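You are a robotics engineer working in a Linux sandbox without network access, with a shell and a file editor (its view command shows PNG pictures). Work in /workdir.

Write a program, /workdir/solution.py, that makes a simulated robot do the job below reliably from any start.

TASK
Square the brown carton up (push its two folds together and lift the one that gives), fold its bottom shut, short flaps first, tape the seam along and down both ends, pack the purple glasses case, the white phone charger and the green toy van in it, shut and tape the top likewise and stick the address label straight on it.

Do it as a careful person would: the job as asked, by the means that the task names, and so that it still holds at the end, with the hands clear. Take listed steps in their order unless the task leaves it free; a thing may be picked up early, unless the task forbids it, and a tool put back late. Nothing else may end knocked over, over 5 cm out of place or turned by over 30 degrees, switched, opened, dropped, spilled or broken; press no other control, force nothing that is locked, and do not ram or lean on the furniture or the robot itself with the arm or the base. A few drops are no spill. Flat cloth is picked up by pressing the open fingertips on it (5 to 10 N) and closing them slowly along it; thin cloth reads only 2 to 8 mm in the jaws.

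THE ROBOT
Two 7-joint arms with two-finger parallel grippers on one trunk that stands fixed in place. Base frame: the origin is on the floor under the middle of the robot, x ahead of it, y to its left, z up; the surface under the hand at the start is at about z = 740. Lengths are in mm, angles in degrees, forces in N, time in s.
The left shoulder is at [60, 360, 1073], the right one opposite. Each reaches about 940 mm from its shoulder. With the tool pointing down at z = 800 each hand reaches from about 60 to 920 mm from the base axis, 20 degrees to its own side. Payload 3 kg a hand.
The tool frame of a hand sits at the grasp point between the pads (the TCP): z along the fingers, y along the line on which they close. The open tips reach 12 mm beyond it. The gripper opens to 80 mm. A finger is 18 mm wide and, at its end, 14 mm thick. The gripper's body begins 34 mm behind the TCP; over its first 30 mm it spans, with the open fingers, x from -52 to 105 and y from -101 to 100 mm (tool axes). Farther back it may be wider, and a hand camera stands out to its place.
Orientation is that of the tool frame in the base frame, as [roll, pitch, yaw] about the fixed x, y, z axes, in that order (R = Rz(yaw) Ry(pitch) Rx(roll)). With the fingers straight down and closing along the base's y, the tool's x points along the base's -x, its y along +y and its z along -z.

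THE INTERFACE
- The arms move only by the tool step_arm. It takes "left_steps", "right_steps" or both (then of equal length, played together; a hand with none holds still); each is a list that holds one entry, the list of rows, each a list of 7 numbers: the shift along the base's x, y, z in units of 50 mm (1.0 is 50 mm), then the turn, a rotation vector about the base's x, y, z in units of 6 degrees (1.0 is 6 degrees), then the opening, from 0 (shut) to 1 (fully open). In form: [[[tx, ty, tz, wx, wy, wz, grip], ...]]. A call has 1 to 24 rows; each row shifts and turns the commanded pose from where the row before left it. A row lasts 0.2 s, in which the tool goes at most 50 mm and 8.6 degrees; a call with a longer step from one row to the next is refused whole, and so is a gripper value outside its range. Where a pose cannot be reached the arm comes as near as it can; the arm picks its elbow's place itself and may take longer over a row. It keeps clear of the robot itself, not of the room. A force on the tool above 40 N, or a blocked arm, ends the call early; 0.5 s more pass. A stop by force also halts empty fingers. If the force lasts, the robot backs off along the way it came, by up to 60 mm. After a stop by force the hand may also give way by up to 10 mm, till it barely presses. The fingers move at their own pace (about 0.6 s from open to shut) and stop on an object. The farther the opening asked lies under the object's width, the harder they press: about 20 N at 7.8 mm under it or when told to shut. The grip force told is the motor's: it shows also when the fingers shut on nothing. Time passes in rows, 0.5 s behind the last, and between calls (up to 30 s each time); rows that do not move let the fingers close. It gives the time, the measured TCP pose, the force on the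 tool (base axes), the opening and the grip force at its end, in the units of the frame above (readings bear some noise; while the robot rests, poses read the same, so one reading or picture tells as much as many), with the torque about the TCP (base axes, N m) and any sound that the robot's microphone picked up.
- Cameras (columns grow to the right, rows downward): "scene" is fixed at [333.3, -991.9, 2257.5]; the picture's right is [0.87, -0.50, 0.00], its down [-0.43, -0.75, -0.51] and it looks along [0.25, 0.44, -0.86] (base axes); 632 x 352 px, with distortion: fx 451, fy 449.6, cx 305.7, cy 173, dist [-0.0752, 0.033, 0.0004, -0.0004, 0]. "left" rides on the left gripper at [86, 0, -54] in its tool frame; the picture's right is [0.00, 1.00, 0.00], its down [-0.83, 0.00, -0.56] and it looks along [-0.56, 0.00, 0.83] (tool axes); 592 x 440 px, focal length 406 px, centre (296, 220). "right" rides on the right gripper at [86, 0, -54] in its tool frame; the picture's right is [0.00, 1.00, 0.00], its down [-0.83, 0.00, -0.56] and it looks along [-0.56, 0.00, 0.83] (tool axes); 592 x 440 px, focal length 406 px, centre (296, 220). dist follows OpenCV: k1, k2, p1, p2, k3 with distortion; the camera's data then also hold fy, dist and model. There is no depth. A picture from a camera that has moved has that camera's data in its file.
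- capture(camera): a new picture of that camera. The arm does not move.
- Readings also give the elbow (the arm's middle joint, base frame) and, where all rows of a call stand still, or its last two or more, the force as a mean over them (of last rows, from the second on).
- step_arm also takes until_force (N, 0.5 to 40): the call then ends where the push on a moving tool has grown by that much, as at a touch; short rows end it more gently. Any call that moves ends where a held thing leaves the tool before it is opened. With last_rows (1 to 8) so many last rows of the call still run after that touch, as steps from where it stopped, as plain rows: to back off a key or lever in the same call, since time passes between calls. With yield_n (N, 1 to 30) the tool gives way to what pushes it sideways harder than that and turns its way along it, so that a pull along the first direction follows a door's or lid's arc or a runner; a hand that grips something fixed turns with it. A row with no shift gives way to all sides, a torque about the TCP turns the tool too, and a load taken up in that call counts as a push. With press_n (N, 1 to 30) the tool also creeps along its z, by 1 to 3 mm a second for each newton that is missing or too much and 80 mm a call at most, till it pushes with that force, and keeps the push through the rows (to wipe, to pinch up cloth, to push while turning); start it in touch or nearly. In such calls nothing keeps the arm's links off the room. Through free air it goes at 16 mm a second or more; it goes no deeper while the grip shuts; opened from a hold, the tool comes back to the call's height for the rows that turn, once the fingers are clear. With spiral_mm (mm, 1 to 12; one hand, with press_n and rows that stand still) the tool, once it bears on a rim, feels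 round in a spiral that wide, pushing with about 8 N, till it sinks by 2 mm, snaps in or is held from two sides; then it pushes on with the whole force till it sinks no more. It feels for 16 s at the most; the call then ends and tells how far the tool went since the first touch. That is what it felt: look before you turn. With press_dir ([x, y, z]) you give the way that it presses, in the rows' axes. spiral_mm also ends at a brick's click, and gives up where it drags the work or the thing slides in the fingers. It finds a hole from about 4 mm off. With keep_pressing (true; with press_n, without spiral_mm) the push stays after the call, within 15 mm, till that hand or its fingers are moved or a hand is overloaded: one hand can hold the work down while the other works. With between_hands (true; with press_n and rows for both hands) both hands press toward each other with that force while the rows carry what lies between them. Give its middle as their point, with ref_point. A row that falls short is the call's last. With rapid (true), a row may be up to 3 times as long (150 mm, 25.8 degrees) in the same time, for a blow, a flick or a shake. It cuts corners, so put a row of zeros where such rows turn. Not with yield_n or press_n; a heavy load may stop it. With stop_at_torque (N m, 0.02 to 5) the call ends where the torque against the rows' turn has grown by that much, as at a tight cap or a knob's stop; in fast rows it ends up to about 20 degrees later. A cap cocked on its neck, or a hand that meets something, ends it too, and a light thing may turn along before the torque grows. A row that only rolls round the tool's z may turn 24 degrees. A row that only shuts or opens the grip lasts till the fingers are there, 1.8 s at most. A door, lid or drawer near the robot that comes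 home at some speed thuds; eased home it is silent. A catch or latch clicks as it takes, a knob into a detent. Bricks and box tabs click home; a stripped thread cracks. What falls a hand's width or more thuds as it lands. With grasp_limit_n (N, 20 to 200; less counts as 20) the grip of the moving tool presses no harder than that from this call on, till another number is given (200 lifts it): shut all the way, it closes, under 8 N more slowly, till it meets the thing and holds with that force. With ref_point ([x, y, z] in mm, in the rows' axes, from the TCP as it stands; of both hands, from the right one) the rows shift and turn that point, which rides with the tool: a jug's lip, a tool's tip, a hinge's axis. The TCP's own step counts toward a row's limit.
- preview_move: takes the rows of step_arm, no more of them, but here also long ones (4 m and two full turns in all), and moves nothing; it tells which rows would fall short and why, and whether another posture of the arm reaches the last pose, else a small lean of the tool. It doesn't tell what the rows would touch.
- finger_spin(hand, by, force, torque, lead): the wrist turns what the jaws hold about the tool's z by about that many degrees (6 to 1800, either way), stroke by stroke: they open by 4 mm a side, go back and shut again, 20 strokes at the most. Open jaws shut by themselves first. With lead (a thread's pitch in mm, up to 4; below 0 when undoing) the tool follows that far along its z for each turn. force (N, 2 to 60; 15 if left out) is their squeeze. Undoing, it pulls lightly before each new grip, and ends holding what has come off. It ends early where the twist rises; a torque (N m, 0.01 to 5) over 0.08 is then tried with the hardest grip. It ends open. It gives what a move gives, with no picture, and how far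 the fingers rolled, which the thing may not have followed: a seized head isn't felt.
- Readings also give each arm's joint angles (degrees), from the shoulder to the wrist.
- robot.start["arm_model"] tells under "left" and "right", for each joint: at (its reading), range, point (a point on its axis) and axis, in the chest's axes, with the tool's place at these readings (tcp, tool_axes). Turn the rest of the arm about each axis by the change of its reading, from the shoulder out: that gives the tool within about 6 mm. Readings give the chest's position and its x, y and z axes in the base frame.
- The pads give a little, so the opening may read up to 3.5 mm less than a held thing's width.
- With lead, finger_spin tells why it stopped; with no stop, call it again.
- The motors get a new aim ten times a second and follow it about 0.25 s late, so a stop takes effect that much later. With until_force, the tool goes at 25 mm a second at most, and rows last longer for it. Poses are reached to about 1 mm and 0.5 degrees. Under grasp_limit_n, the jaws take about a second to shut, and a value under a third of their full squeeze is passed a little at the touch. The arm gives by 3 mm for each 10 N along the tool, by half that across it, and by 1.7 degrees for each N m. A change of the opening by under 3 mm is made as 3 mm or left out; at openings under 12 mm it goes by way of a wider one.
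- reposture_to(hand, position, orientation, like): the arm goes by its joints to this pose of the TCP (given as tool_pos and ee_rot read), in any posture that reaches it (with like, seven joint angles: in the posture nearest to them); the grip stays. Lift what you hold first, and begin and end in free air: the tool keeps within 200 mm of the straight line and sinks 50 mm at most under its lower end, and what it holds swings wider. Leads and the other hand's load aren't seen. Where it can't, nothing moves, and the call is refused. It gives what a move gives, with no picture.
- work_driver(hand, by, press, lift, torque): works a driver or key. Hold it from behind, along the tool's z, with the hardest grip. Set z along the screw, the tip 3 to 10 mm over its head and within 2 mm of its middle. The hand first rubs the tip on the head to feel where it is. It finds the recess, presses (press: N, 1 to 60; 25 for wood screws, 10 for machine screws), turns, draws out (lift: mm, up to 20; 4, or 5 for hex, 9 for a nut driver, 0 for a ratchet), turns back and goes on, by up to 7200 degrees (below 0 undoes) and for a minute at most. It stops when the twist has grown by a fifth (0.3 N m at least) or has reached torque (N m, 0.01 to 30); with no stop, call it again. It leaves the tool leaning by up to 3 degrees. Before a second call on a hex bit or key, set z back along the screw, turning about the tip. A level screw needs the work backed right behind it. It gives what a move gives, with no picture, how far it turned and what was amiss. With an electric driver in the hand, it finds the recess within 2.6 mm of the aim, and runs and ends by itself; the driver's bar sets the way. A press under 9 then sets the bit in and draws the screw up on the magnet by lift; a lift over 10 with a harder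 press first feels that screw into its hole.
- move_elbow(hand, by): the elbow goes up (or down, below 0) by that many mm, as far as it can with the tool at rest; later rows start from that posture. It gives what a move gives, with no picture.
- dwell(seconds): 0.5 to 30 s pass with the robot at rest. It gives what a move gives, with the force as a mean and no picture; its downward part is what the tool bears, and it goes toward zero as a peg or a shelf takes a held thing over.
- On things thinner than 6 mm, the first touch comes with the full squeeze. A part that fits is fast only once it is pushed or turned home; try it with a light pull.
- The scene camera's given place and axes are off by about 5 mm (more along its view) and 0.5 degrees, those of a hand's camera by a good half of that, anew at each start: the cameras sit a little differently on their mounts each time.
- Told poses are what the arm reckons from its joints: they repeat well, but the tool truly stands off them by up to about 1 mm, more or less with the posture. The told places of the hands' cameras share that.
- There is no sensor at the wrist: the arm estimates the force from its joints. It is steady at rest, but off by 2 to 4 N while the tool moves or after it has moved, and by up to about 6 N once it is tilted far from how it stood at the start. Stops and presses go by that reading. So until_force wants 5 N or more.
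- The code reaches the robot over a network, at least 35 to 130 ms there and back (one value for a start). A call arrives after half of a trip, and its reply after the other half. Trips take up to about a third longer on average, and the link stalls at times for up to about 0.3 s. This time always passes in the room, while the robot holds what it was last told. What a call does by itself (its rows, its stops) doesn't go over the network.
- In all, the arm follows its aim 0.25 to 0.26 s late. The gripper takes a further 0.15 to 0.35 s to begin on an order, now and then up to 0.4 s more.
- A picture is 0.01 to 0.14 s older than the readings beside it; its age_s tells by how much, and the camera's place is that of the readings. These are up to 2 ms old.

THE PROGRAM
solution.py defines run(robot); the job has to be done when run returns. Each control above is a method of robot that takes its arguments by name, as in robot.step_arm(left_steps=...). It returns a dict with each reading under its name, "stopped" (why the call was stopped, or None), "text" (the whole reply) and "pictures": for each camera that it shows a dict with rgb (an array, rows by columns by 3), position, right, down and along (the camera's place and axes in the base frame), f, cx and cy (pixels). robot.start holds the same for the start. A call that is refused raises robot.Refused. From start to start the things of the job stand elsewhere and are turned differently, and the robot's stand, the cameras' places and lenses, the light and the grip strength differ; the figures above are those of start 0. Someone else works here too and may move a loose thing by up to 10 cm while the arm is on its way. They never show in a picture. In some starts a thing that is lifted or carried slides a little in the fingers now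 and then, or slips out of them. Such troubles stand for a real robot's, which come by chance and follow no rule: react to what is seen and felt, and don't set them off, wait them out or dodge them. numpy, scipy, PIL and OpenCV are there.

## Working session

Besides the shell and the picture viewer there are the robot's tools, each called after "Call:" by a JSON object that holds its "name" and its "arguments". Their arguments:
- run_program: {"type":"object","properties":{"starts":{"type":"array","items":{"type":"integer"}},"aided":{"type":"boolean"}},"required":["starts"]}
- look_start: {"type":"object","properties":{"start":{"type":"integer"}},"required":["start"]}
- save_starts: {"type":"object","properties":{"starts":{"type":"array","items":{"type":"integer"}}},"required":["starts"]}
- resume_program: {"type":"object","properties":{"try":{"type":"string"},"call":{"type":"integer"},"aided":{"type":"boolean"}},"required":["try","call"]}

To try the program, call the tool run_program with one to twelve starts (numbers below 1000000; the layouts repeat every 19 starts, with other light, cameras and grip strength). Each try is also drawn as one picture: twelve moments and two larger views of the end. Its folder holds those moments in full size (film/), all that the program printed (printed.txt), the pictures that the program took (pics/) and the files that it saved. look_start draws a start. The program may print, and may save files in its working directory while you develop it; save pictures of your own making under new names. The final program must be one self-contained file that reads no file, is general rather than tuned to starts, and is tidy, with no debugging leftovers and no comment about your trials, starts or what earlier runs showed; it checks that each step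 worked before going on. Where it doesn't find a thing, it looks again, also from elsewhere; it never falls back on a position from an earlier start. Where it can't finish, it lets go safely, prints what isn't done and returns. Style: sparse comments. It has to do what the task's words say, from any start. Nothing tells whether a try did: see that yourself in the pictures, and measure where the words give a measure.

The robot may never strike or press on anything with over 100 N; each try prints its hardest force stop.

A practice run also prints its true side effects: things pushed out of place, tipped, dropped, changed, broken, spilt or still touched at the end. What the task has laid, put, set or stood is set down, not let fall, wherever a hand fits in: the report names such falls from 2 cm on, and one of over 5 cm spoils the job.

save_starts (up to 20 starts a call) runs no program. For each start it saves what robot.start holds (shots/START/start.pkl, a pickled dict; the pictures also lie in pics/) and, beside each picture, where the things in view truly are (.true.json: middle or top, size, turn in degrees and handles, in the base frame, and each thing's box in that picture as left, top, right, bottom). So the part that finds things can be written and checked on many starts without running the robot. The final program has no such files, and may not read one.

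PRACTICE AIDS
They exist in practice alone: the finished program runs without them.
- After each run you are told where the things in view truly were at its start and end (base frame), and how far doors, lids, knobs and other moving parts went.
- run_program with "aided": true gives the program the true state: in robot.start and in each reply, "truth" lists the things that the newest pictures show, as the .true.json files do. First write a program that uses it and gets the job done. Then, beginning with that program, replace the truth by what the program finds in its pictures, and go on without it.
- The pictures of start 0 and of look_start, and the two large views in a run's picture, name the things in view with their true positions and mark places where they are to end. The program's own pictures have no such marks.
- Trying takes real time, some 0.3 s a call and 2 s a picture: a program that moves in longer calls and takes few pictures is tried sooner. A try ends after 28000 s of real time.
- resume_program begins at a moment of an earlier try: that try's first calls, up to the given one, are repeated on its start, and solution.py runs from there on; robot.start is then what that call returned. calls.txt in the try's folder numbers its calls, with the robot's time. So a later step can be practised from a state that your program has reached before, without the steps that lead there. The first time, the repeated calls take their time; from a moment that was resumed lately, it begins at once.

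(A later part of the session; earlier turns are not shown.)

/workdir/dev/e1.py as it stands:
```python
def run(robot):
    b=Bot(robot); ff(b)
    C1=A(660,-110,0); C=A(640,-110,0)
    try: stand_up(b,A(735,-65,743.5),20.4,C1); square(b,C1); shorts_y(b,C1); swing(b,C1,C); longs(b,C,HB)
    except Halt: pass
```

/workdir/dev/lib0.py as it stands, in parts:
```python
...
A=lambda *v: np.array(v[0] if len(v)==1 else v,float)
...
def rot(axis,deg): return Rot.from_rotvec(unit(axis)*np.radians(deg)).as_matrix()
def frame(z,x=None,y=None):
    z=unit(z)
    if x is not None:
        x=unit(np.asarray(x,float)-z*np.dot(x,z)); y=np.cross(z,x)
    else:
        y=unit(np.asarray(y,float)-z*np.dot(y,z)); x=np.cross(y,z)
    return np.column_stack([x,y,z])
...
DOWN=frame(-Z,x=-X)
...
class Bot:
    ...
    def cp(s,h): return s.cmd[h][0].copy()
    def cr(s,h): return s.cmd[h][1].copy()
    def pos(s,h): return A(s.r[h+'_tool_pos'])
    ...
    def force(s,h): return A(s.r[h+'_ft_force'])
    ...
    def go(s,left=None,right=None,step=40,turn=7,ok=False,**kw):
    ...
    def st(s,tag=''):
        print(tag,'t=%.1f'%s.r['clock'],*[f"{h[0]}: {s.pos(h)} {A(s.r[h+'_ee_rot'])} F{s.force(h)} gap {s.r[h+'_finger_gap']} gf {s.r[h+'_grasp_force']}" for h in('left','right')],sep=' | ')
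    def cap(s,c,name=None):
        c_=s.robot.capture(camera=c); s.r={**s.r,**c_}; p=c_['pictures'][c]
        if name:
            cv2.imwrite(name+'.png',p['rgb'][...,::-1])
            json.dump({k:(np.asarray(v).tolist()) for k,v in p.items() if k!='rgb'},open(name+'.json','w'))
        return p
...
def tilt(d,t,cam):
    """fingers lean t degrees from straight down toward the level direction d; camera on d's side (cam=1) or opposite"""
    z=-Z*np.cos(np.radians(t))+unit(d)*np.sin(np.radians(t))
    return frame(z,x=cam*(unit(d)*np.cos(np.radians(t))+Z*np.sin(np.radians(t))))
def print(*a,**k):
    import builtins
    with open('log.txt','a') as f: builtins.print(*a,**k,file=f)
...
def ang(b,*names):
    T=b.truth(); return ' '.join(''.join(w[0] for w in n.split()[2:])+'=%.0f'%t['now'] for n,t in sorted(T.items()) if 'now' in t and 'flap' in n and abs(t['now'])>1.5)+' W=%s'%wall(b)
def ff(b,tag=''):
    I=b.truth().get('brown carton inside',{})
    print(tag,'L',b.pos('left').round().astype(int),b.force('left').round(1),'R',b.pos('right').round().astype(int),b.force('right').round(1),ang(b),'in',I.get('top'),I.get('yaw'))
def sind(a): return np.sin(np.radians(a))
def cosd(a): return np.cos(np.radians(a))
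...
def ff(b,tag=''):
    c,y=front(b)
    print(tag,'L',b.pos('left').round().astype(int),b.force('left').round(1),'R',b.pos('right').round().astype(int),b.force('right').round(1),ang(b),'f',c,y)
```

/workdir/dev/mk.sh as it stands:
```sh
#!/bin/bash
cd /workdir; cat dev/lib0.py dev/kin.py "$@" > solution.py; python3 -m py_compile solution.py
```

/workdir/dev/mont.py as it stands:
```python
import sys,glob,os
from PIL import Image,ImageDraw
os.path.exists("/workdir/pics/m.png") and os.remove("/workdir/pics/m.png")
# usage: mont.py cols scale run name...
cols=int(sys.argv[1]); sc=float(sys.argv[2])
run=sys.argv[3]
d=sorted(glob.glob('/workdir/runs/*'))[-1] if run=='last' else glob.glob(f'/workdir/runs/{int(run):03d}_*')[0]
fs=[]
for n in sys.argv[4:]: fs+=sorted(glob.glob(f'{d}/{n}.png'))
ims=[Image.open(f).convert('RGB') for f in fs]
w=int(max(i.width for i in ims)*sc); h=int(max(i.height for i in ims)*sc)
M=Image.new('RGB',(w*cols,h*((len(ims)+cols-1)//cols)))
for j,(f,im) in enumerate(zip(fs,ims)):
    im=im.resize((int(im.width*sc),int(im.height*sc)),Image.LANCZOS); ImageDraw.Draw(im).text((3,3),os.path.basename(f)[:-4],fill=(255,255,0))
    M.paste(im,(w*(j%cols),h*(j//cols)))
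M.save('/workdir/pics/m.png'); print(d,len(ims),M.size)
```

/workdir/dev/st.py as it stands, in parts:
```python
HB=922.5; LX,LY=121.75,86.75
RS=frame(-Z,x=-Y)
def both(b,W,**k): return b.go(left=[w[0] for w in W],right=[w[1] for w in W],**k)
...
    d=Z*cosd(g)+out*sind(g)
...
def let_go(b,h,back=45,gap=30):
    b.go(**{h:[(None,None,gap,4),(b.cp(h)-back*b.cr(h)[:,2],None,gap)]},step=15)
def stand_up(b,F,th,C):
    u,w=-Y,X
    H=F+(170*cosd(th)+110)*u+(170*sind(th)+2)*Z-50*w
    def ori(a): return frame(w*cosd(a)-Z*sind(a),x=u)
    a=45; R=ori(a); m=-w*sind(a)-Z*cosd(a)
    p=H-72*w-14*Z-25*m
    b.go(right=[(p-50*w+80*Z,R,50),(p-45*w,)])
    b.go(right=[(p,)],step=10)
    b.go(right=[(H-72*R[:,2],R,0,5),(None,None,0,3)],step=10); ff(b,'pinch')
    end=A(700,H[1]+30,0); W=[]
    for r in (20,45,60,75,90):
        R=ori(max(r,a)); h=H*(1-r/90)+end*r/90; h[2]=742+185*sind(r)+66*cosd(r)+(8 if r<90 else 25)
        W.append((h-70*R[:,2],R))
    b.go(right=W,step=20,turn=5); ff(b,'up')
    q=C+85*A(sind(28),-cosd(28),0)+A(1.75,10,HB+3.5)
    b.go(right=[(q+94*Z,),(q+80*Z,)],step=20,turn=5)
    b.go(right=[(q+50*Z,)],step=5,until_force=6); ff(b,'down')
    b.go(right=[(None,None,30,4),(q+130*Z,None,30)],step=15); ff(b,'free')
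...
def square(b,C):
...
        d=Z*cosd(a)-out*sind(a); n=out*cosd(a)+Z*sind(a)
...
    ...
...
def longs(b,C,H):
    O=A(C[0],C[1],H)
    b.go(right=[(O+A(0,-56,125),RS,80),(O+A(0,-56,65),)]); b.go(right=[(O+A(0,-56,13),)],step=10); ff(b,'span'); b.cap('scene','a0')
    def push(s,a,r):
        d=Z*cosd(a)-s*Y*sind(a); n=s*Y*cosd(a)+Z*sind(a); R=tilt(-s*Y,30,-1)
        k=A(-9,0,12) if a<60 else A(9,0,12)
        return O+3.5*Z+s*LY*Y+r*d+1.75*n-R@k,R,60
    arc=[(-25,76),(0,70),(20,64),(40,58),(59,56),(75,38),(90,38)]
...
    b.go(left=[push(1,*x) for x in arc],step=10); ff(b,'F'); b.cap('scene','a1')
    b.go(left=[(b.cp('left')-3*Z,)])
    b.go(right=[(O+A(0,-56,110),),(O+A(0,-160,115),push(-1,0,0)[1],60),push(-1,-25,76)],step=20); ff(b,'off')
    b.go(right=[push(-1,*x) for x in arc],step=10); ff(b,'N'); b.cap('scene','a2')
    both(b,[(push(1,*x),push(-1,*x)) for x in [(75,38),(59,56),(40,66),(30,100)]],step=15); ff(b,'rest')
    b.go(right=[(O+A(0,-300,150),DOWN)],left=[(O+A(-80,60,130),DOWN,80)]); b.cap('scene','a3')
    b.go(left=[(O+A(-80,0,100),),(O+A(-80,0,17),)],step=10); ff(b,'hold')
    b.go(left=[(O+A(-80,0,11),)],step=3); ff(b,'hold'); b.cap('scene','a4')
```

```bash
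cd /workdir
python3 - <<'E'
s=open('dev/st.py').read()
longs=s[s.index('def longs'):]
new='''HB=922.5; LX,LY=121.75,86.75
RS=frame(-Z,x=-Y)
def both(b,W,**k): return b.go(left=[w[0] for w in W],right=[w[1] for w in W],**k)
def on_flap(hinge,out,g,cam,r=66,gap=None,lean=0):
    d=Z*cosd(g)+out*sind(g)
    return hinge+r*d,frame(-d*cosd(lean)-cam*sind(lean),x=cam),gap
def let_go(b,h,back=45,gap=30):
    b.go(**{h:[(None,None,gap,4),(b.cp(h)-back*b.cr(h)[:,2],None,gap)]},step=15)
def stand_up(b,F,th,C):
    u,w=-Y,X
    H=F+(170*cosd(th)+110)*u+(170*sind(th)+2)*Z-50*w
    def ori(a): return frame(w*cosd(a)-Z*sind(a),x=u)
    a=45; R=ori(a); m=-w*sind(a)-Z*cosd(a)
    p=H-72*w-14*Z-25*m
    b.go(right=[(p-50*w+80*Z,R,50),(p-45*w,)])
    b.go(right=[(p,)],step=10)
    b.go(right=[(H-72*R[:,2],R,0,5),(None,None,0,3)],step=10); ff(b,'pinch')
    end=A(700,H[1]+30,0); W=[]
    for r in (20,45,60,75,90):
        R=ori(max(r,a)); h=H*(1-r/90)+end*r/90; h[2]=742+185*sind(r)+66*cosd(r)+(8 if r<90 else 25)
        W.append((h-70*R[:,2],R))
    b.go(right=W,step=20,turn=5); ff(b,'up')
    q=C+85*A(sind(28),-cosd(28),0)+A(1.75,10,HB+3.5)
    b.go(right=[(q+94*Z,),(q+80*Z,)],step=20,turn=5)
    b.go(right=[(q+50*Z,)],step=5,until_force=6); ff(b,'down')
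    b.go(right=[(None,None,30,4),(q+130*Z,None,30)],step=15); ff(b,'free')
def ends(C,th,g=(0,0),dz=0,r=66,gap=None):
    G=rot(Z,-max(0,th-90)/2); n=G@A(cosd(th),sind(th),0); t=G@A(-sind(th),cosd(th),0)
    return [on_flap(C+s*(120*G@Y+1.75*n-24*t)+(HB+dz)*Z,s*n,k,s*t,r,gap) for s,k in zip((1,-1),g)]
def square(b,C):
    both(b,[ends(C,27,r=130,gap=44),ends(C,27)],step=30); both(b,[[(None,None,0,6)]*2]); ff(b,'pinch')
    both(b,[ends(C,t,(6,6),4) for t in (30,45,60,75,90,105,120,135)],step=12,turn=5); ff(b,'135')
    both(b,[ends(C,t,(6,6),4) for t in (120,105,90.5)]+[ends(C,90.5,(6,6))],step=12,turn=5); ff(b,'90')
    both(b,[ends(C,90.5,g) for g in ((25,20),(48,35),(70,45),(50,22),(30,0))],step=12,turn=6); ff(b,'splay')
def tuck(b,h,hinge,out,R,deep=160):
    def at(a,r):
        d=Z*cosd(a)-out*sind(a); n=out*cosd(a)+Z*sind(a)
        return hinge+r*d+1.75*n-out*(20 if a<=90 else 34)+12*Z,R,40
    arc=[(20,54),(40,54),(60,54),(75,54),(90,54),(100,41),(115,41),(130,42),(145,42),(160,41)]
    b.go(**{h:[(hinge+66*Z-8*out,R,16,3),(*at(8,54),4)]})
    b.go(**{h:[at(*x) for x in arc[:5]]},step=8); ff(b,'90')
    b.go(**{h:[at(*x) for x in arc[5:] if x[0]<=deep]},step=6); ff(b,'deep')
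    b.go(**{h:[at(*x) for x in arc[:2:-1] if x[0]<=deep]+[(hinge-60*out+55*Z,),(hinge-20*out+130*Z,)]},step=15); ff(b,'rest')
def shorts_y(b,C):
    O=C+HB*Z
    tuck(b,'right',O+A(-24,-LX,0),-Y,frame(-Z,x=X))
    near=O+A(-LY,-95,3.5)
    b.go(right=[on_flap(near,-X,0,-Y,130,40,25),on_flap(near,-X,0,-Y,68,40,25),(None,None,0,6)],step=30); ff(b,'near')
    b.go(left=[ends(C,90,(g,0))[0] for g in (15,0)],step=12)
    tuck(b,'left',O+A(24,LX,0),Y,DOWN)
def swing(b,C,C2):
    near=C+A(-LY,0,HB+3.5)
    b.go(left=[(C2+A(-20,260,1060),DOWN,40)])
    b.go(right=[(None,None,36,4),on_flap(near,-X,0,-Y),(None,None,0,6)],step=25); ff(b,'regrip')
    W=[]
    for a in (0,15,30,45,60,75,90):
        G=rot(Z,a); c=C+(C2-C)*a/90
        W.append(on_flap(c+G@A(-LY,0,HB+3.5+(2 if a<90 else 0)),-G@X,0,-G@Y))
    b.go(right=W,step=15,turn=5); ff(b,'swung')
    let_go(b,'right',60); ff(b,'free')
'''
longs=longs.replace("    let_go(b,'left',60); p=b.cp('left')\n    b.go(left=[(p+A(-70,50,-10),push(1,-48,76)[1],60),push(1,-48,76)],step=20); ff(b,'off')\n","    p,R,_=push(1,-25,76); b.go(left=[(p+A(0,60,40),R,60),(p,)],step=30); ff(b,'off')\n").replace("(-48,76),(-25,76),(0,70)","(-25,76),(0,70)").replace("push(-1,-48,76)","push(-1,-25,76)").replace("-62,","-56,")
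open('dev/st.py','w').write(new+longs)
open('dev/e1.py','w').write('''def run(robot):
    b=Bot(robot); ff(b)
    C1=A(660,-110,0); C=A(640,-110,0)
    try: stand_up(b,A(735,-65,743.5),20.4,C1); square(b,C1); shorts_y(b,C1); swing(b,C1,C); longs(b,C,HB)
    except Halt: pass
''')
E
dev/mk.sh dev/st.py dev/e1.py
```

```text
(no output)
```

Call:
{"name": "resume_program", "arguments": {"try": "016_start9", "call": 14, "aided": true}}

```text
start 9: the program ran to its end; ended at 152 s after 40 calls; force stops 1, the hardest at 54 N; side effects: post carton back bottom is still touched; picture: runs/029_start9/film.png
truly, at the start (base frame, mm): brown carton middle [735.0, -185.0, 742.0], turned -90.0 degrees; purple glasses case middle [675.0, 5.0, 758.0], turned 2.0 degrees; brown carton inside top [690.0, -185.0, 828.0], turned -90.0 degrees; white phone charger middle [598.0, 195.0, 754.0], turned 123.0 degrees; green toy van middle [699.0, 145.0, 759.0], turned -99.0 degrees; address label middle [875.0, 55.0, 815.0], turned -90.0 degrees; brown carton back bottom flap middle [641.0, -355.0, 752.0], turned to 0.0 degrees (shut 90.0, open 0.0); brown carton right bottom flap middle [645.0, -390.0, 745.0], turned to -0.0 degrees (shut 90.0, open 0.0); brown carton back wall middle [735.0, -355.0, 752.0], turned to 178.0 degrees (shut 90.0, open 0.0); brown carton right wall middle [735.0, -391.0, 745.0], turned to 2.0 degrees (shut 90.0, open 0.0); brown carton front bottom flap middle [641.0, -185.0, 742.0], turned to 0.0 degrees (shut 90.0, open 0.0); brown carton left bottom flap middle [645.0, -150.0, 749.0], turned to 0.0 degrees (shut 90.0, open 0.0); brown carton back top flap middle [829.0, -355.0, 752.0], turned to 0.0 degrees (shut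 90.0, open 0.0); brown carton right top flap middle [825.0, -390.0, 745.0], turned to -0.0 degrees (shut 90.0, open 0.0); red tape gun middle [749.0, -596.0, 769.0], turned 10.0 degrees; brown carton left wall middle [735.0, -150.0, 749.0], turned to 2.0 degrees (shut 90.0, open 0.0)
truly, at the end (base frame, mm): brown carton middle [635.0, -251.0, 876.0], turned -1.0 degrees; address label middle [875.0, 55.0, 815.0], turned -90.0 degrees; brown carton left bottom flap middle [561.0, -165.0, 926.0], turned to 86.5 degrees (shut 90.0, open 0.0); brown carton back bottom flap middle [643.0, -78.0, 970.0], turned to 0.1 degrees (shut 90.0, open 0.0); brown carton left wall middle [518.0, -162.0, 876.0], turned to 88.0 degrees (shut 90.0, open 0.0); brown carton back wall middle [643.0, -78.0, 876.0], turned to 92.0 degrees (shut 90.0, open 0.0); brown carton front bottom flap middle [635.0, -246.0, 970.0], turned to 7.3 degrees (shut 90.0, open 0.0); brown carton left top flap middle [517.0, -162.0, 787.0], turned to -1.3 degrees (shut 90.0, open 0.0); brown carton right wall middle [761.0, -166.0, 876.0], turned to 88.0 degrees (shut 90.0, open 0.0); brown carton front top flap middle [635.0, -249.0, 783.0], turned to 2.2 degrees (shut 90.0, open 0.0); brown carton right top flap middle [760.0, -166.0, 787.0], turned to 1.0 degrees (shut 90.0, open 0.0); red tape gun middle [749.0, -596.0, 769.0], turned 10.0 degrees; label feeder middle [901.0, 55.0, 777.0], turned -90.0 degrees
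truly, parts that move: brown carton back bottom flap turns from 90 (shut) to 0 (open) degrees: 0 at the start, -15.4 to 2.8 on the way, 0.1 at the end; brown carton right bottom flap turns from 90 (shut) to 0 (open) degrees: -0 at the start, -5.9 to 156.5 on the way, 82.1 at the end; brown carton back wall turns from 90 (shut) to 0 (open) degrees: 178 at the start, 45.3 to 178 on the way, 92 at the end; brown carton right wall turns from 90 (shut) to 0 (open) degrees: 2 at the start, 2 to 134.7 on the way, 88 at the end; brown carton front bottom flap turns from 90 (shut) to 0 (open) degrees: 0 at the start, -0.5 to 22.8 on the way, 7.3 at the end; brown carton left bottom flap turns from 90 (shut) to 0 (open) degrees: 0 at the start, -30.1 to 152.8 on the way, 86.5 at the end; brown carton back top flap turns from 90 (shut) to 0 (open) degrees: 0 at the start, -0.9 to 2.5 on the way, 0.3 at the end; brown carton right top flap turns from 90 (shut) to 0 (open) degrees: -0 at the start, -0 to 1.2 on the way, 1 at the end
```

```bash
cd /workdir; dev/lg | cut -c1-220 | tail -n +5
```

```text
free L [ 559  197 1048] [ 0.3 -0.7  0.3] R [ 701 -175 1056] [-0.1  0.4  2. ]  W=26.7 f [621. -34. 876.] -90.0
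pinch L [673 -10 989] [-2.1 -1.   1.7] R [ 646 -210  989] [0.9 0.1 2.3]  W=27.2 f [619. -35. 877.] -90.0
135 L [724  18 992] [-4.1 -2.9  1.1] R [ 594 -238  992] [4.6 3.6 0.1] lbf=-6 rbf=-6 W=134.7 f [ 579. -142.  880.] -112.0
90 L [685  19 988] [-0.6 -2.  -0.5] R [ 635 -238  988] [ 1.7  0.2 -0.1] lbf=-6 rbf=-6 W=90.6 f [ 573. -110.  877.] -90.0
splay L [685  46 980] [-0.9  0.4 -1.2] R [ 635 -232  990] [ 0.5 -0.3  0.5] lbf=-30 W=90.7 f [ 573. -111.  877.] -90.0
90 L [685  46 981] [-1.1 -0.5 -2.2] R [ 636 -158  938] [ 1.5 -0.6  6.2] lbf=-30 rbf=89 W=89.9 f [ 573. -109.  876.] -90.0
deep L [684  45 981] [-1.2 -2.2 -1.2] R [ 635 -180  899] [1.1 3.2 4.1] lbf=-30 rbf=156 W=90.1 f [ 573. -110.  876.] -90.0
rest L [684  46 980] [-0.9 -0.9 -0.6] R [ 636 -213 1052] [0.4 0.2 1.9] lbf=-30 rbf=82 W=87.7 f [ 578. -110.  876.] -88.0
near L [684  45 980] [-1.3 -2.2 -1.3] R [ 572 -205  992] [2.6 0.7 1.7] lbf=-30 rbf=82 W=90.3 f [ 573. -111.  877.] -90.0
90 L [684 -63 939] [-0.7 -2.6  6.3] R [ 573 -206  993] [2.7 0.6 2. ] lbf=87 rbf=82 W=87.8 f [ 574. -111.  877.] -90.0
deep L [684 -39 898] [-1.1 -1.5  3.2] R [ 573 -205  992] [2.2 1.4 2. ] ftf=2 lbf=153 rbf=82 W=92.2 f [ 572. -111.  876.] -90.0
rest L [ 684   -8 1052] [-0.1 -0.9  0.2] R [ 573 -205  992] [2.1 0.8 2.1] lbf=83 rbf=82 W=90.8 f [ 572. -111.  877.] -90.0
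regrip L [ 620  150 1060] [-0.4  0.1 -0.7] R [ 572 -110  990] [0.6 0.1 2.5] lbf=83 rbf=82 W=87.7 f [ 572. -111.  876.] -90.0
swung L [ 620  150 1060] [-0.8  0.5 -0.3] R [ 639 -197  991] [-0.4  0.2  0.7] lbf=83 rbf=82 W=87.7 f [ 639. -197.  877.] 0.0
free L [ 620  150 1060] [-0.2  0.4 -0.2] R [ 639 -197 1051] [2.6 1.  2.4] lbf=83 rbf=82 W=87.7 f [ 640. -197.  876.] 0.0
span L [ 620  151 1060] [-0.3  0.2  1.3] R [ 639 -166  935] [ 0.9 -0.5  3. ] lbf=93 rbf=93 W=87.7 f [ 639. -197.  876.] 0.0
off L [640  25 999] [-1.5 -2.1  0.5] R [ 639 -166  935] [ 1.4 -0.1  2.2] lbf=93 rbf=92 W=87.7 f [ 640. -197.  876.] 0.0
F L [641 -60 945] [-0.8  5.2  2.4] R [ 639 -167  936] [ 1.3 -3.7  5.7] bbf=2 fbf=11 ftf=15 lbf=95 rbf=94 W=87.7 f [ 640. -243.  872.] 0.0
off L [640 -62 939] [-0.4 -2.  -1.2] R [ 639 -244  998] [1.7 0.1 1.2] ftf=2 lbf=87 rbf=82 W=87.7 f [ 640. -308.  876.] 1.0
N L [640 -62 940] [-0.7 -1.  -2.7] R [ 640 -158  943] [ 3.1 -3.8  5.4] bbf=2 btf=2 fbf=23 lbf=88 rbf=88 W=88.3 f [ 635. -259.  876.] -3.0
rest L [ 640  -58 1019] [-0.4 -1.5 -0.1] R [ 639 -162 1018] [ 2.3 -0.1  0.9] fbf=7 ftf=2 lbf=88 rbf=82 W=87.8 f [ 633. -247.  876.] -1.0
   stopped: stopped in row 16 (left hand): the force on the tool passed its limit at 54 N (the readings are from after the stop); the commande
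HALT L [ 561 -113  977] [-1.4  0.2  1.4] R [ 639 -410 1072] [0.6 0.7 1.7] fbf=7 ftf=2 lbf=86 rbf=82 W=88.0 f [ 635. -251.  876.] -1.0
```

```bash
cd /workdir; python3 - <<'E'
s=open('dev/lib0.py').read()
s=s.replace("""print(tag,'L',b.pos('left').round().astype(int),b.force('left').round(1),'R',b.pos('right').round().astype(int),b.force('right').round(1),ang(b),'f',c,y)""","""print(tag,'t%.1f'%b.r['clock'],'L',b.pos('left').round().astype(int),b.force('left').round(1),'R',b.pos('right').round().astype(int),b.force('right').round(1),ang(b),'f',c,y)""")
open('dev/lib0.py','w').write(s)
s=open('dev/st.py').read()
i=s.index('def tuck'); j=s.index('def shorts_y')
s=s[:i]+'''def tuck(b,h,hinge,out,R,deep=171):
    def at(a,r,lean=0):
        d=Z*cosd(a)-out*sind(a); n=out*cosd(a)+Z*sind(a); G=rot(np.cross(out,Z),lean)
        return hinge+r*d+1.75*n+G@(12*Z-out*(20 if a<=90 else 34)),G@R,40
    arc=[(20,54),(40,54),(60,54),(75,54),(90,54),(100,41),(115,41),(130,42),(145,42),(160,42,10),(171,44,18)]
    b.go(**{h:[(hinge+66*Z-8*out,R,16,3),(*at(8,54),4)]})
    b.go(**{h:[at(*x) for x in arc[:5]]},step=8); ff(b,'90')
    b.go(**{h:[at(*x) for x in arc[5:] if x[0]<=deep]},step=6,turn=4); ff(b,'deep')
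    b.go(**{h:[at(*x) for x in arc[:2:-1] if x[0]<=deep]+[(hinge-60*out+55*Z,),(hinge-20*out+130*Z,)]},step=15); ff(b,'rest')
'''+s[j:]
s=s.replace('-24*t','-28*t').replace('A(-24,-LX','A(-28,-LX').replace('A(24,LX','A(28,LX')
s=s.replace("    let_go(b,'right',60); ff(b,'free')\n","")
i=s.index('def longs')
s=s[:i]+'''def push(O,s,a,r):
    d=Z*cosd(a)-s*Y*sind(a); n=s*Y*cosd(a)+Z*sind(a); R=tilt(-s*Y,30,-1)
    k=A(-9,0,12) if a<60 else A(9,0,12)
    return O+3.5*Z+s*LY*Y+r*d+1.75*n-R@k,R,60
LARC=[(-25,76),(0,72),(20,66),(40,60),(59,56),(75,40),(90,40)]
def longs(b,C,H):
    O=A(C[0],C[1],H)
    p,R,_=push(O,1,-25,76); b.go(left=[(p+A(0,60,40),R,60),(p,)],step=30); ff(b,'off')
    b.go(left=[push(O,1,*x) for x in LARC[:3]],step=8); ff(b,'F20')
    b.go(left=[push(O,1,*x) for x in LARC[3:]],step=10); ff(b,'F')
    b.go(left=[(b.cp('left')-4*Z,)]); ff(b,'press')
    let_go(b,'right',60)
    b.go(right=[(O+A(0,-160,125),push(O,-1,0,0)[1],60),push(O,-1,-25,76)],step=20); ff(b,'off')
    b.go(right=[push(O,-1,*x) for x in LARC],step=10); ff(b,'N'); b.cap('scene','a2')
    both(b,[(push(O,1,*x),push(O,-1,*x)) for x in [(75,40),(59,56),(40,66),(30,100)]],step=15); ff(b,'rest')
    b.go(right=[(O+A(0,-300,150),DOWN)],left=[(O+A(-80,60,130),DOWN,80)]); b.cap('scene','a3')
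    b.go(left=[(O+A(-80,0,100),),(O+A(-80,0,19),)],step=10); ff(b,'hold')
    b.go(left=[(O+A(-80,0,14),)],step=3); ff(b,'hold'); b.cap('scene','a4'); b.cap('left','a5')
'''
open('dev/st.py','w').write(s)
E
dev/mk.sh dev/st.py dev/e1.py
```

```text
(no output)
```

Call:
{"name": "resume_program", "arguments": {"try": "016_start9", "call": 14, "aided": true}}

```text
start 9: the program ran to its end; ended at 129 s after 28 calls; force stops 1, the hardest at 42 N; side effects: post carton back bottom is still touched; post carton front bottom is still touched; picture: runs/030_start9/film.png
truly, at the start (base frame, mm): brown carton middle [735.0, -185.0, 742.0], turned -90.0 degrees; purple glasses case middle [675.0, 5.0, 758.0], turned 2.0 degrees; brown carton inside top [690.0, -185.0, 828.0], turned -90.0 degrees; white phone charger middle [598.0, 195.0, 754.0], turned 123.0 degrees; green toy van middle [699.0, 145.0, 759.0], turned -99.0 degrees; address label middle [875.0, 55.0, 815.0], turned -90.0 degrees; brown carton back bottom flap middle [641.0, -355.0, 752.0], turned to 0.0 degrees (shut 90.0, open 0.0); brown carton right bottom flap middle [645.0, -390.0, 745.0], turned to -0.0 degrees (shut 90.0, open 0.0); brown carton back wall middle [735.0, -355.0, 752.0], turned to 178.0 degrees (shut 90.0, open 0.0); brown carton right wall middle [735.0, -391.0, 745.0], turned to 2.0 degrees (shut 90.0, open 0.0); brown carton front bottom flap middle [641.0, -185.0, 742.0], turned to 0.0 degrees (shut 90.0, open 0.0); brown carton left bottom flap middle [645.0, -150.0, 749.0], turned to 0.0 degrees (shut 90.0, open 0.0); brown carton back top flap middle [829.0, -355.0, 752.0], turned to 0.0 degrees (shut 90.0, open 0.0); brown carton right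 top flap middle [825.0, -390.0, 745.0], turned to -0.0 degrees (shut 90.0, open 0.0); red tape gun middle [749.0, -596.0, 769.0], turned 10.0 degrees; brown carton left wall middle [735.0, -150.0, 749.0], turned to 2.0 degrees (shut 90.0, open 0.0)
truly, at the end (base frame, mm): brown carton middle [643.0, -220.0, 876.0], turned 0.0 degrees; brown carton inside top [644.0, -133.0, 921.0], turned 0.0 degrees; address label middle [875.0, 55.0, 815.0], turned -90.0 degrees; brown carton back bottom flap middle [644.0, -51.0, 970.0], turned to 6.6 degrees (shut 90.0, open 0.0); brown carton front bottom flap middle [643.0, -218.0, 970.0], turned to 3.2 degrees (shut 90.0, open 0.0); brown carton back wall middle [644.0, -46.0, 876.0], turned to 90.2 degrees (shut 90.0, open 0.0); brown carton right bottom flap middle [725.0, -133.0, 937.0], turned to 70.8 degrees (shut 90.0, open 0.0); brown carton left bottom flap middle [565.0, -133.0, 922.0], turned to 91.0 degrees (shut 90.0, open 0.0); brown carton back top flap middle [644.0, -46.0, 783.0], turned to -0.6 degrees (shut 90.0, open 0.0); brown carton left wall middle [522.0, -133.0, 876.0], turned to 89.8 degrees (shut 90.0, open 0.0); brown carton front top flap middle [643.0, -219.0, 783.0], turned to 1.2 degrees (shut 90.0, open 0.0); brown carton right top flap middle [765.0, -134.0, 787.0], turned to 0.9 degrees (shut 90.0, open 0.0); brown carton left top flap middle [521.0, -133.0, 787.0], turned to -1.3 degrees (shut 90.0, open 0.0); label feeder middle [901.0, 55.0, 777.0], turned -90.0 degrees
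truly, parts that move: brown carton back bottom flap turns from 90 (shut) to 0 (open) degrees: 0 at the start, -15.4 to 11.8 on the way, 6.6 at the end; brown carton right bottom flap turns from 90 (shut) to 0 (open) degrees: -0 at the start, -5.7 to 166.6 on the way, 70.8 at the end; brown carton back wall turns from 90 (shut) to 0 (open) degrees: 178 at the start, 45.5 to 178 on the way, 90.2 at the end; brown carton right wall turns from 90 (shut) to 0 (open) degrees: 2 at the start, 2 to 134.5 on the way, 89.8 at the end; brown carton front bottom flap turns from 90 (shut) to 0 (open) degrees: 0 at the start, -0.1 to 3.2 on the way, 3.2 at the end; brown carton left bottom flap turns from 90 (shut) to 0 (open) degrees: 0 at the start, -30.3 to 169.4 on the way, 91 at the end; brown carton back top flap turns from 90 (shut) to 0 (open) degrees: 0 at the start, -0.9 to 1.3 on the way, -0.6 at the end; brown carton right top flap turns from 90 (shut) to 0 (open) degrees: -0 at the start, -0 to 1.2 on the way, 0.9 at the end
```

```bash
cd /workdir; dev/lg | cut -c1-220 | tail -n +9
```

```text
splay t76.0 L [690  45 980] [ 0.   0.4 -1.6] R [ 631 -232  989] [ 0.5 -0.7  1.4] lbf=-30 W=90.0 f [ 573. -110.  876.] -90.0
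90 t81.0 L [689  45 980] [-1.3  2.1 -1.1] R [ 632 -158  938] [ 1.9 -2.   6. ] lbf=-29 rbf=89 W=89.2 f [ 573. -109.  876.] -90.0
deep t84.3 L [689  44 980] [-0.8 -3.1 -1.9] R [ 631 -185  881] [1.1 1.  5.1] lbf=-30 rbf=167 W=89.7 f [ 574. -112.  876.] -90.0
rest t88.5 L [689  44 980] [-1.3 -0.9 -0.9] R [ 632 -212 1051] [0.4 0.1 0.8] lbf=-30 rbf=89 W=88.6 f [ 576. -111.  876.] -89.0
near t95.0 L [689  44 980] [-1.  -2.6 -1.4] R [ 573 -205  992] [ 1.7 -0.3  2.2] lbf=-30 rbf=89 W=90.2 f [ 572. -111.  876.] -90.0
90 t102.0 L [688 -64 938] [-1.2 -0.7  4.4] R [ 573 -206  992] [ 2.4 -1.3  1.6] lbf=88 rbf=89 W=87.7 f [ 574. -111.  876.] -90.0
deep t105.2 L [688 -35 881] [-0.1 -0.5  5.6] R [ 573 -205  992] [ 1.7 -0.9  1.3] lbf=169 rbf=103 W=89.5 f [ 573. -111.  877.] -90.0
rest t109.4 L [ 689   -8 1052] [-0.8 -0.1 -0.4] R [ 573 -205  992] [ 2.  -0.2  2.7] lbf=91 rbf=70 W=88.0 f [ 572. -111.  876.] -90.0
regrip t115.7 L [ 621  149 1059] [-0.1 -0.2 -0.2] R [ 573 -110  991] [0.5 0.1 0.5] lbf=91 rbf=70 W=87.7 f [ 573. -111.  876.] -90.0
swung t120.8 L [ 621  149 1059] [-0.6 -0.3 -0.5] R [ 640 -197  991] [0.9 0.  4.9] lbf=91 rbf=70 W=87.7 f [ 640. -197.  876.] -1.0
off t124.8 L [640  24 999] [-1.  -1.6 -0.3] R [ 640 -197  991] [0.8 1.4 4.9] lbf=91 rbf=70 W=87.7 f [ 640. -197.  876.] 0.0
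F20 t127.4 L [642 -26 995] [ 0.2 10.2  0.4] R [ 640 -200  990] [-1.3 -8.9  7. ] bbf=12 fbf=2 ftf=2 lbf=91 rbf=70 W=91.6 f [ 640. -202.  876.] 0.0
   stopped: stopped in row 7 (left hand): the force on the tool passed its limit at 42 N (the readings are from after the stop); the commanded
HALT t129.3 L [650 -35 965] [-0.5  2.5 -0.5] R [ 643 -217  990] [ 2.3 -5.3  5.8] bbf=7 fbf=3 lbf=91 rbf=71 W=89.8 f [ 643. -220.  876.] 0.0
```

```bash
cd /workdir; python3 - <<'E'
s=open('dev/st.py').read()
s=s.replace("return hinge+r*d+1.75*n+G@(12*Z-out*(20 if a<=90 else 34)),G@R,40","return hinge+r*d+1.75*n+G@(12*Z-out*(20 if a<=90 else 14)),G@R,40*(a<=90)")
s=s.replace("(160,42,10),(171,44,18)]","(160,42,8),(171,44,15)]")
s=s.replace("    b.go(**{h:[at(*x) for x in arc[5:] if x[0]<=deep]},step=6,turn=4); ff(b,'deep')","    b.go(**{h:[(*at(93,41),5)]+[at(*x) for x in arc[5:] if x[0]<=deep]},step=6,turn=4); ff(b,'deep')")
s=s.replace("for x in arc[:2:-1] if x[0]<=deep]+[(hinge-60*out+55*Z,),(hinge-20*out+130*Z,)]","for x in arc[:4:-1] if x[0]<=deep]+[(hinge-54*out+50*Z,),(hinge-20*out+130*Z,)]")
open('dev/st.py','w').write(s)
E
dev/mk.sh dev/st.py dev/e1.py
```

```text
(no output)
```

Call:
{"name": "resume_program", "arguments": {"try": "016_start9", "call": 14, "aided": true}}

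```text
start 9: the program ran to its end; ended at 154 s after 40 calls; force stops 0; side effects: post carton back bottom is still touched; post carton front bottom is still touched; picture: runs/031_start9/film.png
truly, at the start (base frame, mm): brown carton middle [735.0, -185.0, 742.0], turned -90.0 degrees; purple glasses case middle [675.0, 5.0, 758.0], turned 2.0 degrees; brown carton inside top [690.0, -185.0, 828.0], turned -90.0 degrees; white phone charger middle [598.0, 195.0, 754.0], turned 123.0 degrees; green toy van middle [699.0, 145.0, 759.0], turned -99.0 degrees; address label middle [875.0, 55.0, 815.0], turned -90.0 degrees; brown carton back bottom flap middle [641.0, -355.0, 752.0], turned to 0.0 degrees (shut 90.0, open 0.0); brown carton right bottom flap middle [645.0, -390.0, 745.0], turned to -0.0 degrees (shut 90.0, open 0.0); brown carton back wall middle [735.0, -355.0, 752.0], turned to 178.0 degrees (shut 90.0, open 0.0); brown carton right wall middle [735.0, -391.0, 745.0], turned to 2.0 degrees (shut 90.0, open 0.0); brown carton front bottom flap middle [641.0, -185.0, 742.0], turned to 0.0 degrees (shut 90.0, open 0.0); brown carton left bottom flap middle [645.0, -150.0, 749.0], turned to 0.0 degrees (shut 90.0, open 0.0); brown carton back top flap middle [829.0, -355.0, 752.0], turned to 0.0 degrees (shut 90.0, open 0.0); brown carton right top flap middle [825.0, -390.0, 745.0], turned to -0.0 degrees (shut 90.0, open 0.0); red tape gun middle [749.0, -596.0, 769.0], turned 10.0 degrees; brown carton left wall middle [735.0, -150.0, 749.0], turned to 2.0 degrees (shut 90.0, open 0.0)
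truly, at the end (base frame, mm): brown carton middle [639.0, -196.0, 876.0], turned 0.0 degrees; purple glasses case middle [660.0, 270.0, 758.0], turned 2.0 degrees; brown carton inside top [640.0, -109.0, 921.0], turned 0.0 degrees; address label middle [875.0, 55.0, 815.0], turned -90.0 degrees; brown carton left bottom flap middle [564.0, -111.0, 923.0], turned to 89.7 degrees (shut 90.0, open 0.0); brown carton left wall middle [521.0, -109.0, 876.0], turned to 87.7 degrees (shut 90.0, open 0.0); brown carton front bottom flap middle [640.0, -153.0, 930.0], turned to 86.1 degrees (shut 90.0, open 0.0); brown carton back bottom flap middle [646.0, -66.0, 929.0], turned to 87.4 degrees (shut 90.0, open 0.0); brown carton right bottom flap middle [722.0, -108.0, 923.0], turned to 89.7 degrees (shut 90.0, open 0.0); brown carton left top flap middle [520.0, -109.0, 787.0], turned to -1.3 degrees (shut 90.0, open 0.0); brown carton front top flap middle [639.0, -195.0, 783.0], turned to 1.6 degrees (shut 90.0, open 0.0); brown carton right wall middle [765.0, -110.0, 876.0], turned to 87.7 degrees (shut 90.0, open 0.0); brown carton right top flap middle [764.0, -110.0, 787.0], turned to 0.9 degrees (shut 90.0, open 0.0); red tape gun middle [749.0, -596.0, 769.0], turned 10.0 degrees; label feeder middle [901.0, 55.0, 777.0], turned -90.0 degrees
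truly, parts that move: brown carton back bottom flap turns from 90 (shut) to 0 (open) degrees: 0 at the start, -15.4 to 90.3 on the way, 87.4 at the end; brown carton right bottom flap turns from 90 (shut) to 0 (open) degrees: -0 at the start, -5.7 to 165.3 on the way, 89.7 at the end; brown carton back wall turns from 90 (shut) to 0 (open) degrees: 178 at the start, 45.5 to 178 on the way, 92.3 at the end; brown carton right wall turns from 90 (shut) to 0 (open) degrees: 2 at the start, 2 to 134.5 on the way, 87.7 at the end; brown carton front bottom flap turns from 90 (shut) to 0 (open) degrees: 0 at the start, 0 to 88.1 on the way, 86.1 at the end; brown carton left bottom flap turns from 90 (shut) to 0 (open) degrees: 0 at the start, -30.9 to 158.8 on the way, 89.7 at the end; brown carton back top flap turns from 90 (shut) to 0 (open) degrees: 0 at the start, -0.9 to 4.1 on the way, 1.5 at the end; brown carton right top flap turns from 90 (shut) to 0 (open) degrees: -0 at the start, -0 to 1.2 on the way, 0.9 at the end
```

```bash
cd /workdir; dev/lg | cut -c1-220 | tail -n +11
```

```text
deep t84.9 L [689  43 980] [-2.  -4.  -2.9] R [ 632 -206  888] [-0.8  1.2  3.8] lbf=-31 rbf=165 W=89.8 f [ 574. -113.  876.] -89.0
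rest t88.9 L [689  44 980] [-1.1 -0.3 -1.7] R [ 632 -212 1051] [1.2 0.7 1. ] lbf=-30 rbf=88 W=88.1 f [ 576. -111.  877.] -88.0
near t95.2 L [689  44 980] [-1.  -0.8 -0.9] R [ 573 -205  992] [2.2 0.  0.7] lbf=-30 rbf=88 W=89.9 f [ 573. -111.  876.] -90.0
90 t102.0 L [688 -65 938] [-0.9 -1.7  4.3] R [ 573 -205  992] [ 1.9 -0.9  0.6] lbf=88 rbf=88 W=87.7 f [ 573. -111.  876.] -91.0
deep t105.9 L [688 -16 887] [-1.3 -4.2  1.3] R [ 573 -204  993] [1.5 3.3 1.2] lbf=159 rbf=88 W=92.1 f [ 571. -108.  878.] -89.0
rest t110.0 L [ 688   -8 1051] [-1.1  0.1  0.3] R [ 573 -205  992] [ 1.  -0.2  0.8] lbf=85 rbf=88 W=87.7 f [ 573. -110.  877.] -90.0
regrip t116.8 L [ 621  149 1059] [-1.8 -0.3 -0.4] R [ 573 -110  991] [-0.3  0.3 -0.2] lbf=85 rbf=88 W=87.7 f [ 573. -110.  876.] -90.0
swung t121.9 L [ 621  149 1059] [ 0.  -0.3 -0.1] R [ 640 -197  991] [0.1 0.2 4.6] lbf=85 rbf=88 W=87.7 f [ 640. -197.  876.] 0.0
off t125.9 L [640  24 999] [-1.3 -0.6 -1.5] R [ 640 -197  991] [0.6 1.1 5.2] lbf=85 rbf=88 W=87.7 f [ 640. -197.  876.] 0.0
F20 t128.5 L [642 -28 995] [-1.1  5.1 -0.2] R [ 640 -199  991] [-0.4 -5.5  6.3] bbf=14 fbf=3 lbf=85 rbf=88 W=87.9 f [ 640. -200.  876.] 0.0
F t131.0 L [641 -66 947] [-0.3 -1.   6.9] R [ 640 -197  991] [ 0.8 -1.1  5.1] bbf=85 btf=3 lbf=89 rbf=90 W=87.9 f [ 640. -198.  876.] 0.0
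press t131.8 L [641 -66 943] [-0.4 -0.9  6.1] R [ 640 -197  991] [ 0.8 -1.1  5. ] bbf=90 btf=3 lbf=90 rbf=90 W=87.9 f [ 640. -198.  876.] 0.0
off t138.4 L [641 -66 943] [-0.5 -2.2  6.2] R [ 640 -244  998] [ 1.2 -0.3  1.6] bbf=90 btf=3 lbf=90 rbf=90 W=87.9 f [ 640. -198.  876.] 0.0
N t142.5 L [641 -65 943] [-1.7 -0.5  4.9] R [ 641 -155  945] [ 4.1 -3.1  8.2] bbf=90 btf=4 fbf=88 ftf=2 lbf=90 rbf=90 W=87.9 f [ 640. -197.  876.] 0.0
rest t144.7 L [ 640  -58 1019] [-0.8 -1.5 -1.4] R [ 640 -162 1019] [ 2.3 -0.3  1.1] bbf=53 btf=2 fbf=44 lbf=89 rbf=89 W=87.7 f [ 639. -195.  876.] 0.0
hold t152.1 L [ 561 -111  948] [-1.4  0.1 10.2] R [ 639 -410 1072] [1.6 1.  1.2] bbf=82 btf=2 fbf=80 lbf=90 rbf=90 W=87.7 f [ 639. -195.  876.] 0.0
hold t153.2 L [ 561 -111  943] [-0.3 -1.2  9.6] R [ 639 -410 1072] [1.6 1.  1.2] bbf=87 fbf=86 ftf=2 lbf=90 rbf=90 W=87.7 f [ 639. -196.  876.] 0.0
```

```bash
cd /workdir
cat dev/e2.py; tail -3 runs/031_start9/calls.txt; ls runs/022_start9/*.png runs/023_start9/*.png; python3 dev/mont.py 2 1 31 a4 a5
```

```text
def run(robot):
    b=Bot(robot)
    gp=A(-40,-18,0); RT=np.diag([-1.,1,-1])
    def pose(c,a):
        Gn=np.column_stack([A(cosd(a),0,-sind(a)),A(sind(a),0,cosd(a)),-Y])
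        return A(c)+Gn@(gp-A(141.5,-52,0)),Gn@RT
    def rep(t): print(t,b.pos('right'),b.force('right'),b.r['right_wrist_torque'],b.r['right_finger_gap'],front(b)[0],[n for n in b.truth() if 'tape' in n])
    b.go(left=[(b.cp('left')+100*Z,),look_pose((770,-330,780),(.3,-1,-.9),260,right=-X)])
    b.go(right=[pose((820,-330,758),45),(None,None,None,2)]); rep(0); b.cap('left','a0')
    for x in (800,770,720):
        b.go(right=[pose((x,-330,758),45)],step=6); rep(x)
    b.cap('left','a1')
    for z in (790,820):
        b.go(right=[pose((720,-330,z),45)],step=6); rep(z)
    b.cap('left','a2')
    for a in (60,75,90):
        b.go(right=[pose((720,-330,820),a)],step=10,turn=3); rep(a); b.cap('left','a%d'%a)
    b.go(right=[pose((720,-330,850),90)],step=6); rep('up'); b.cap('left','a99')
    print([t for n,t in b.truth().items() if 'tape' in n])
52 153.2 s step_arm
53 153.3 s capture
54 153.4 s capture
runs/022_start9/a0.png
runs/022_start9/a1.png
runs/022_start9/b0.png
runs/022_start9/b1.png
runs/022_start9/b2.png
runs/022_start9/b3.png
runs/022_start9/b4.png
runs/022_start9/c0.png
runs/022_start9/film.png
runs/023_start9/a0.png
runs/023_start9/a1.png
runs/023_start9/a2.png
runs/023_start9/a60.png
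runs/023_start9/a75.png
runs/023_start9/a90.png
runs/023_start9/a99.png
runs/023_start9/film.png
/workdir/runs/031_start9 2 (1264, 440)
```

View /workdir/pics/m.png

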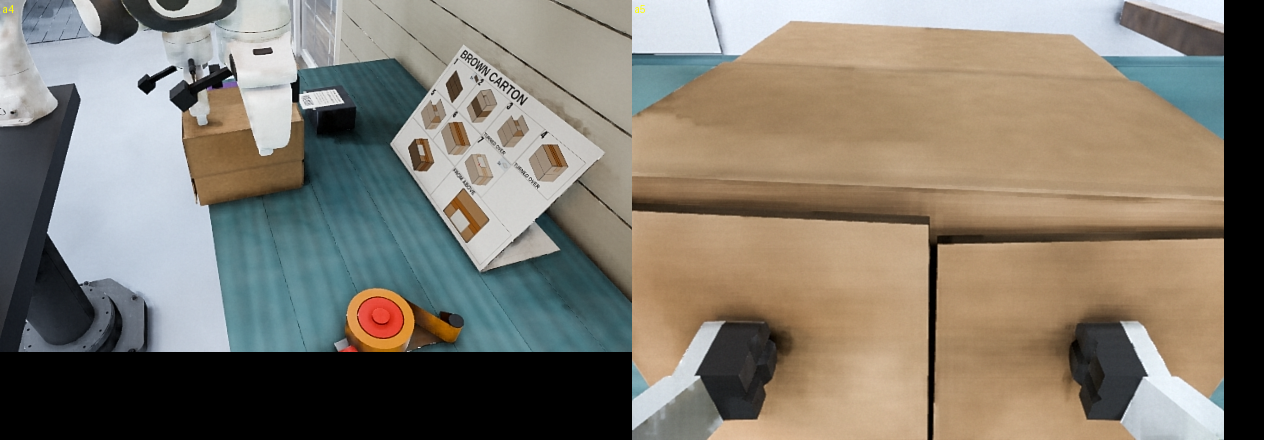

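```bash
cd /workdir; python3 - <<'E'
from PIL import Image
fs=['runs/022_start9/a1.png','runs/022_start9/b1.png','runs/023_start9/a0.png','runs/023_start9/a90.png']
M=Image.new('RGB',(1184,880))
for i,f in enumerate(fs): M.paste(Image.open(f),(592*(i%2),440*(i//2)))
M.save('pics/m.png')
E
sed -n '/^def run/,$p' runs/022_start9/solution.py | head -30
```

```text
def run(robot):
    b=Bot(robot)
    G=rot(Z,10); O=A(749,-596,769)
    gp=A(-40,-18,0); RT=np.diag([-1.,1,-1])
    b.go(right=[(O+G@gp+110*Z,G@RT,50),(O+G@gp,)],step=25); b.cap('right','b0')
    b.go(right=[(None,None,0,6)]); b.st('grip'); b.cap('right','b1')
    b.go(right=[(b.cp('right')+100*Z,),(None,None,None,3)],step=15); b.st('lift'); print(b.r['right_wrist_torque'],b.truth().get('red tape gun')); b.cap('right','b2')
    def pose(c,a):
        Gn=np.column_stack([A(cosd(a),0,-sind(a)),A(sind(a),0,cosd(a)),-Y])
        return A(c)+Gn@(gp-A(141.5,-52,0)),Gn@RT
    b.go(right=[((700,-500,1000),),pose((820,-330,850),45),(None,None,None,3)],left=[((600,100,1000),),look_pose((770,-330,790),(.1,-1,-.45),330,right=-X),(None,None,None,3)]); b.st('up'); print(b.r['right_wrist_torque'],b.truth().get('red tape gun'),b.r['right_joint angles'])
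    b.cap('left','a0'); b.cap('right','b3')
    for z in (775,768,765,762,759,756,752,748):
        b.go(right=[pose((820,-330,z),45),(None,None,None,2)],step=15); print(z,b.pos('right'),b.force('right'),b.r['right_wrist_torque'],b.r['right_finger_gap'],b.r['right_grasp_force'])
    b.cap('left','a1'); b.cap('right','b4'); b.cap('scene','c0')
```

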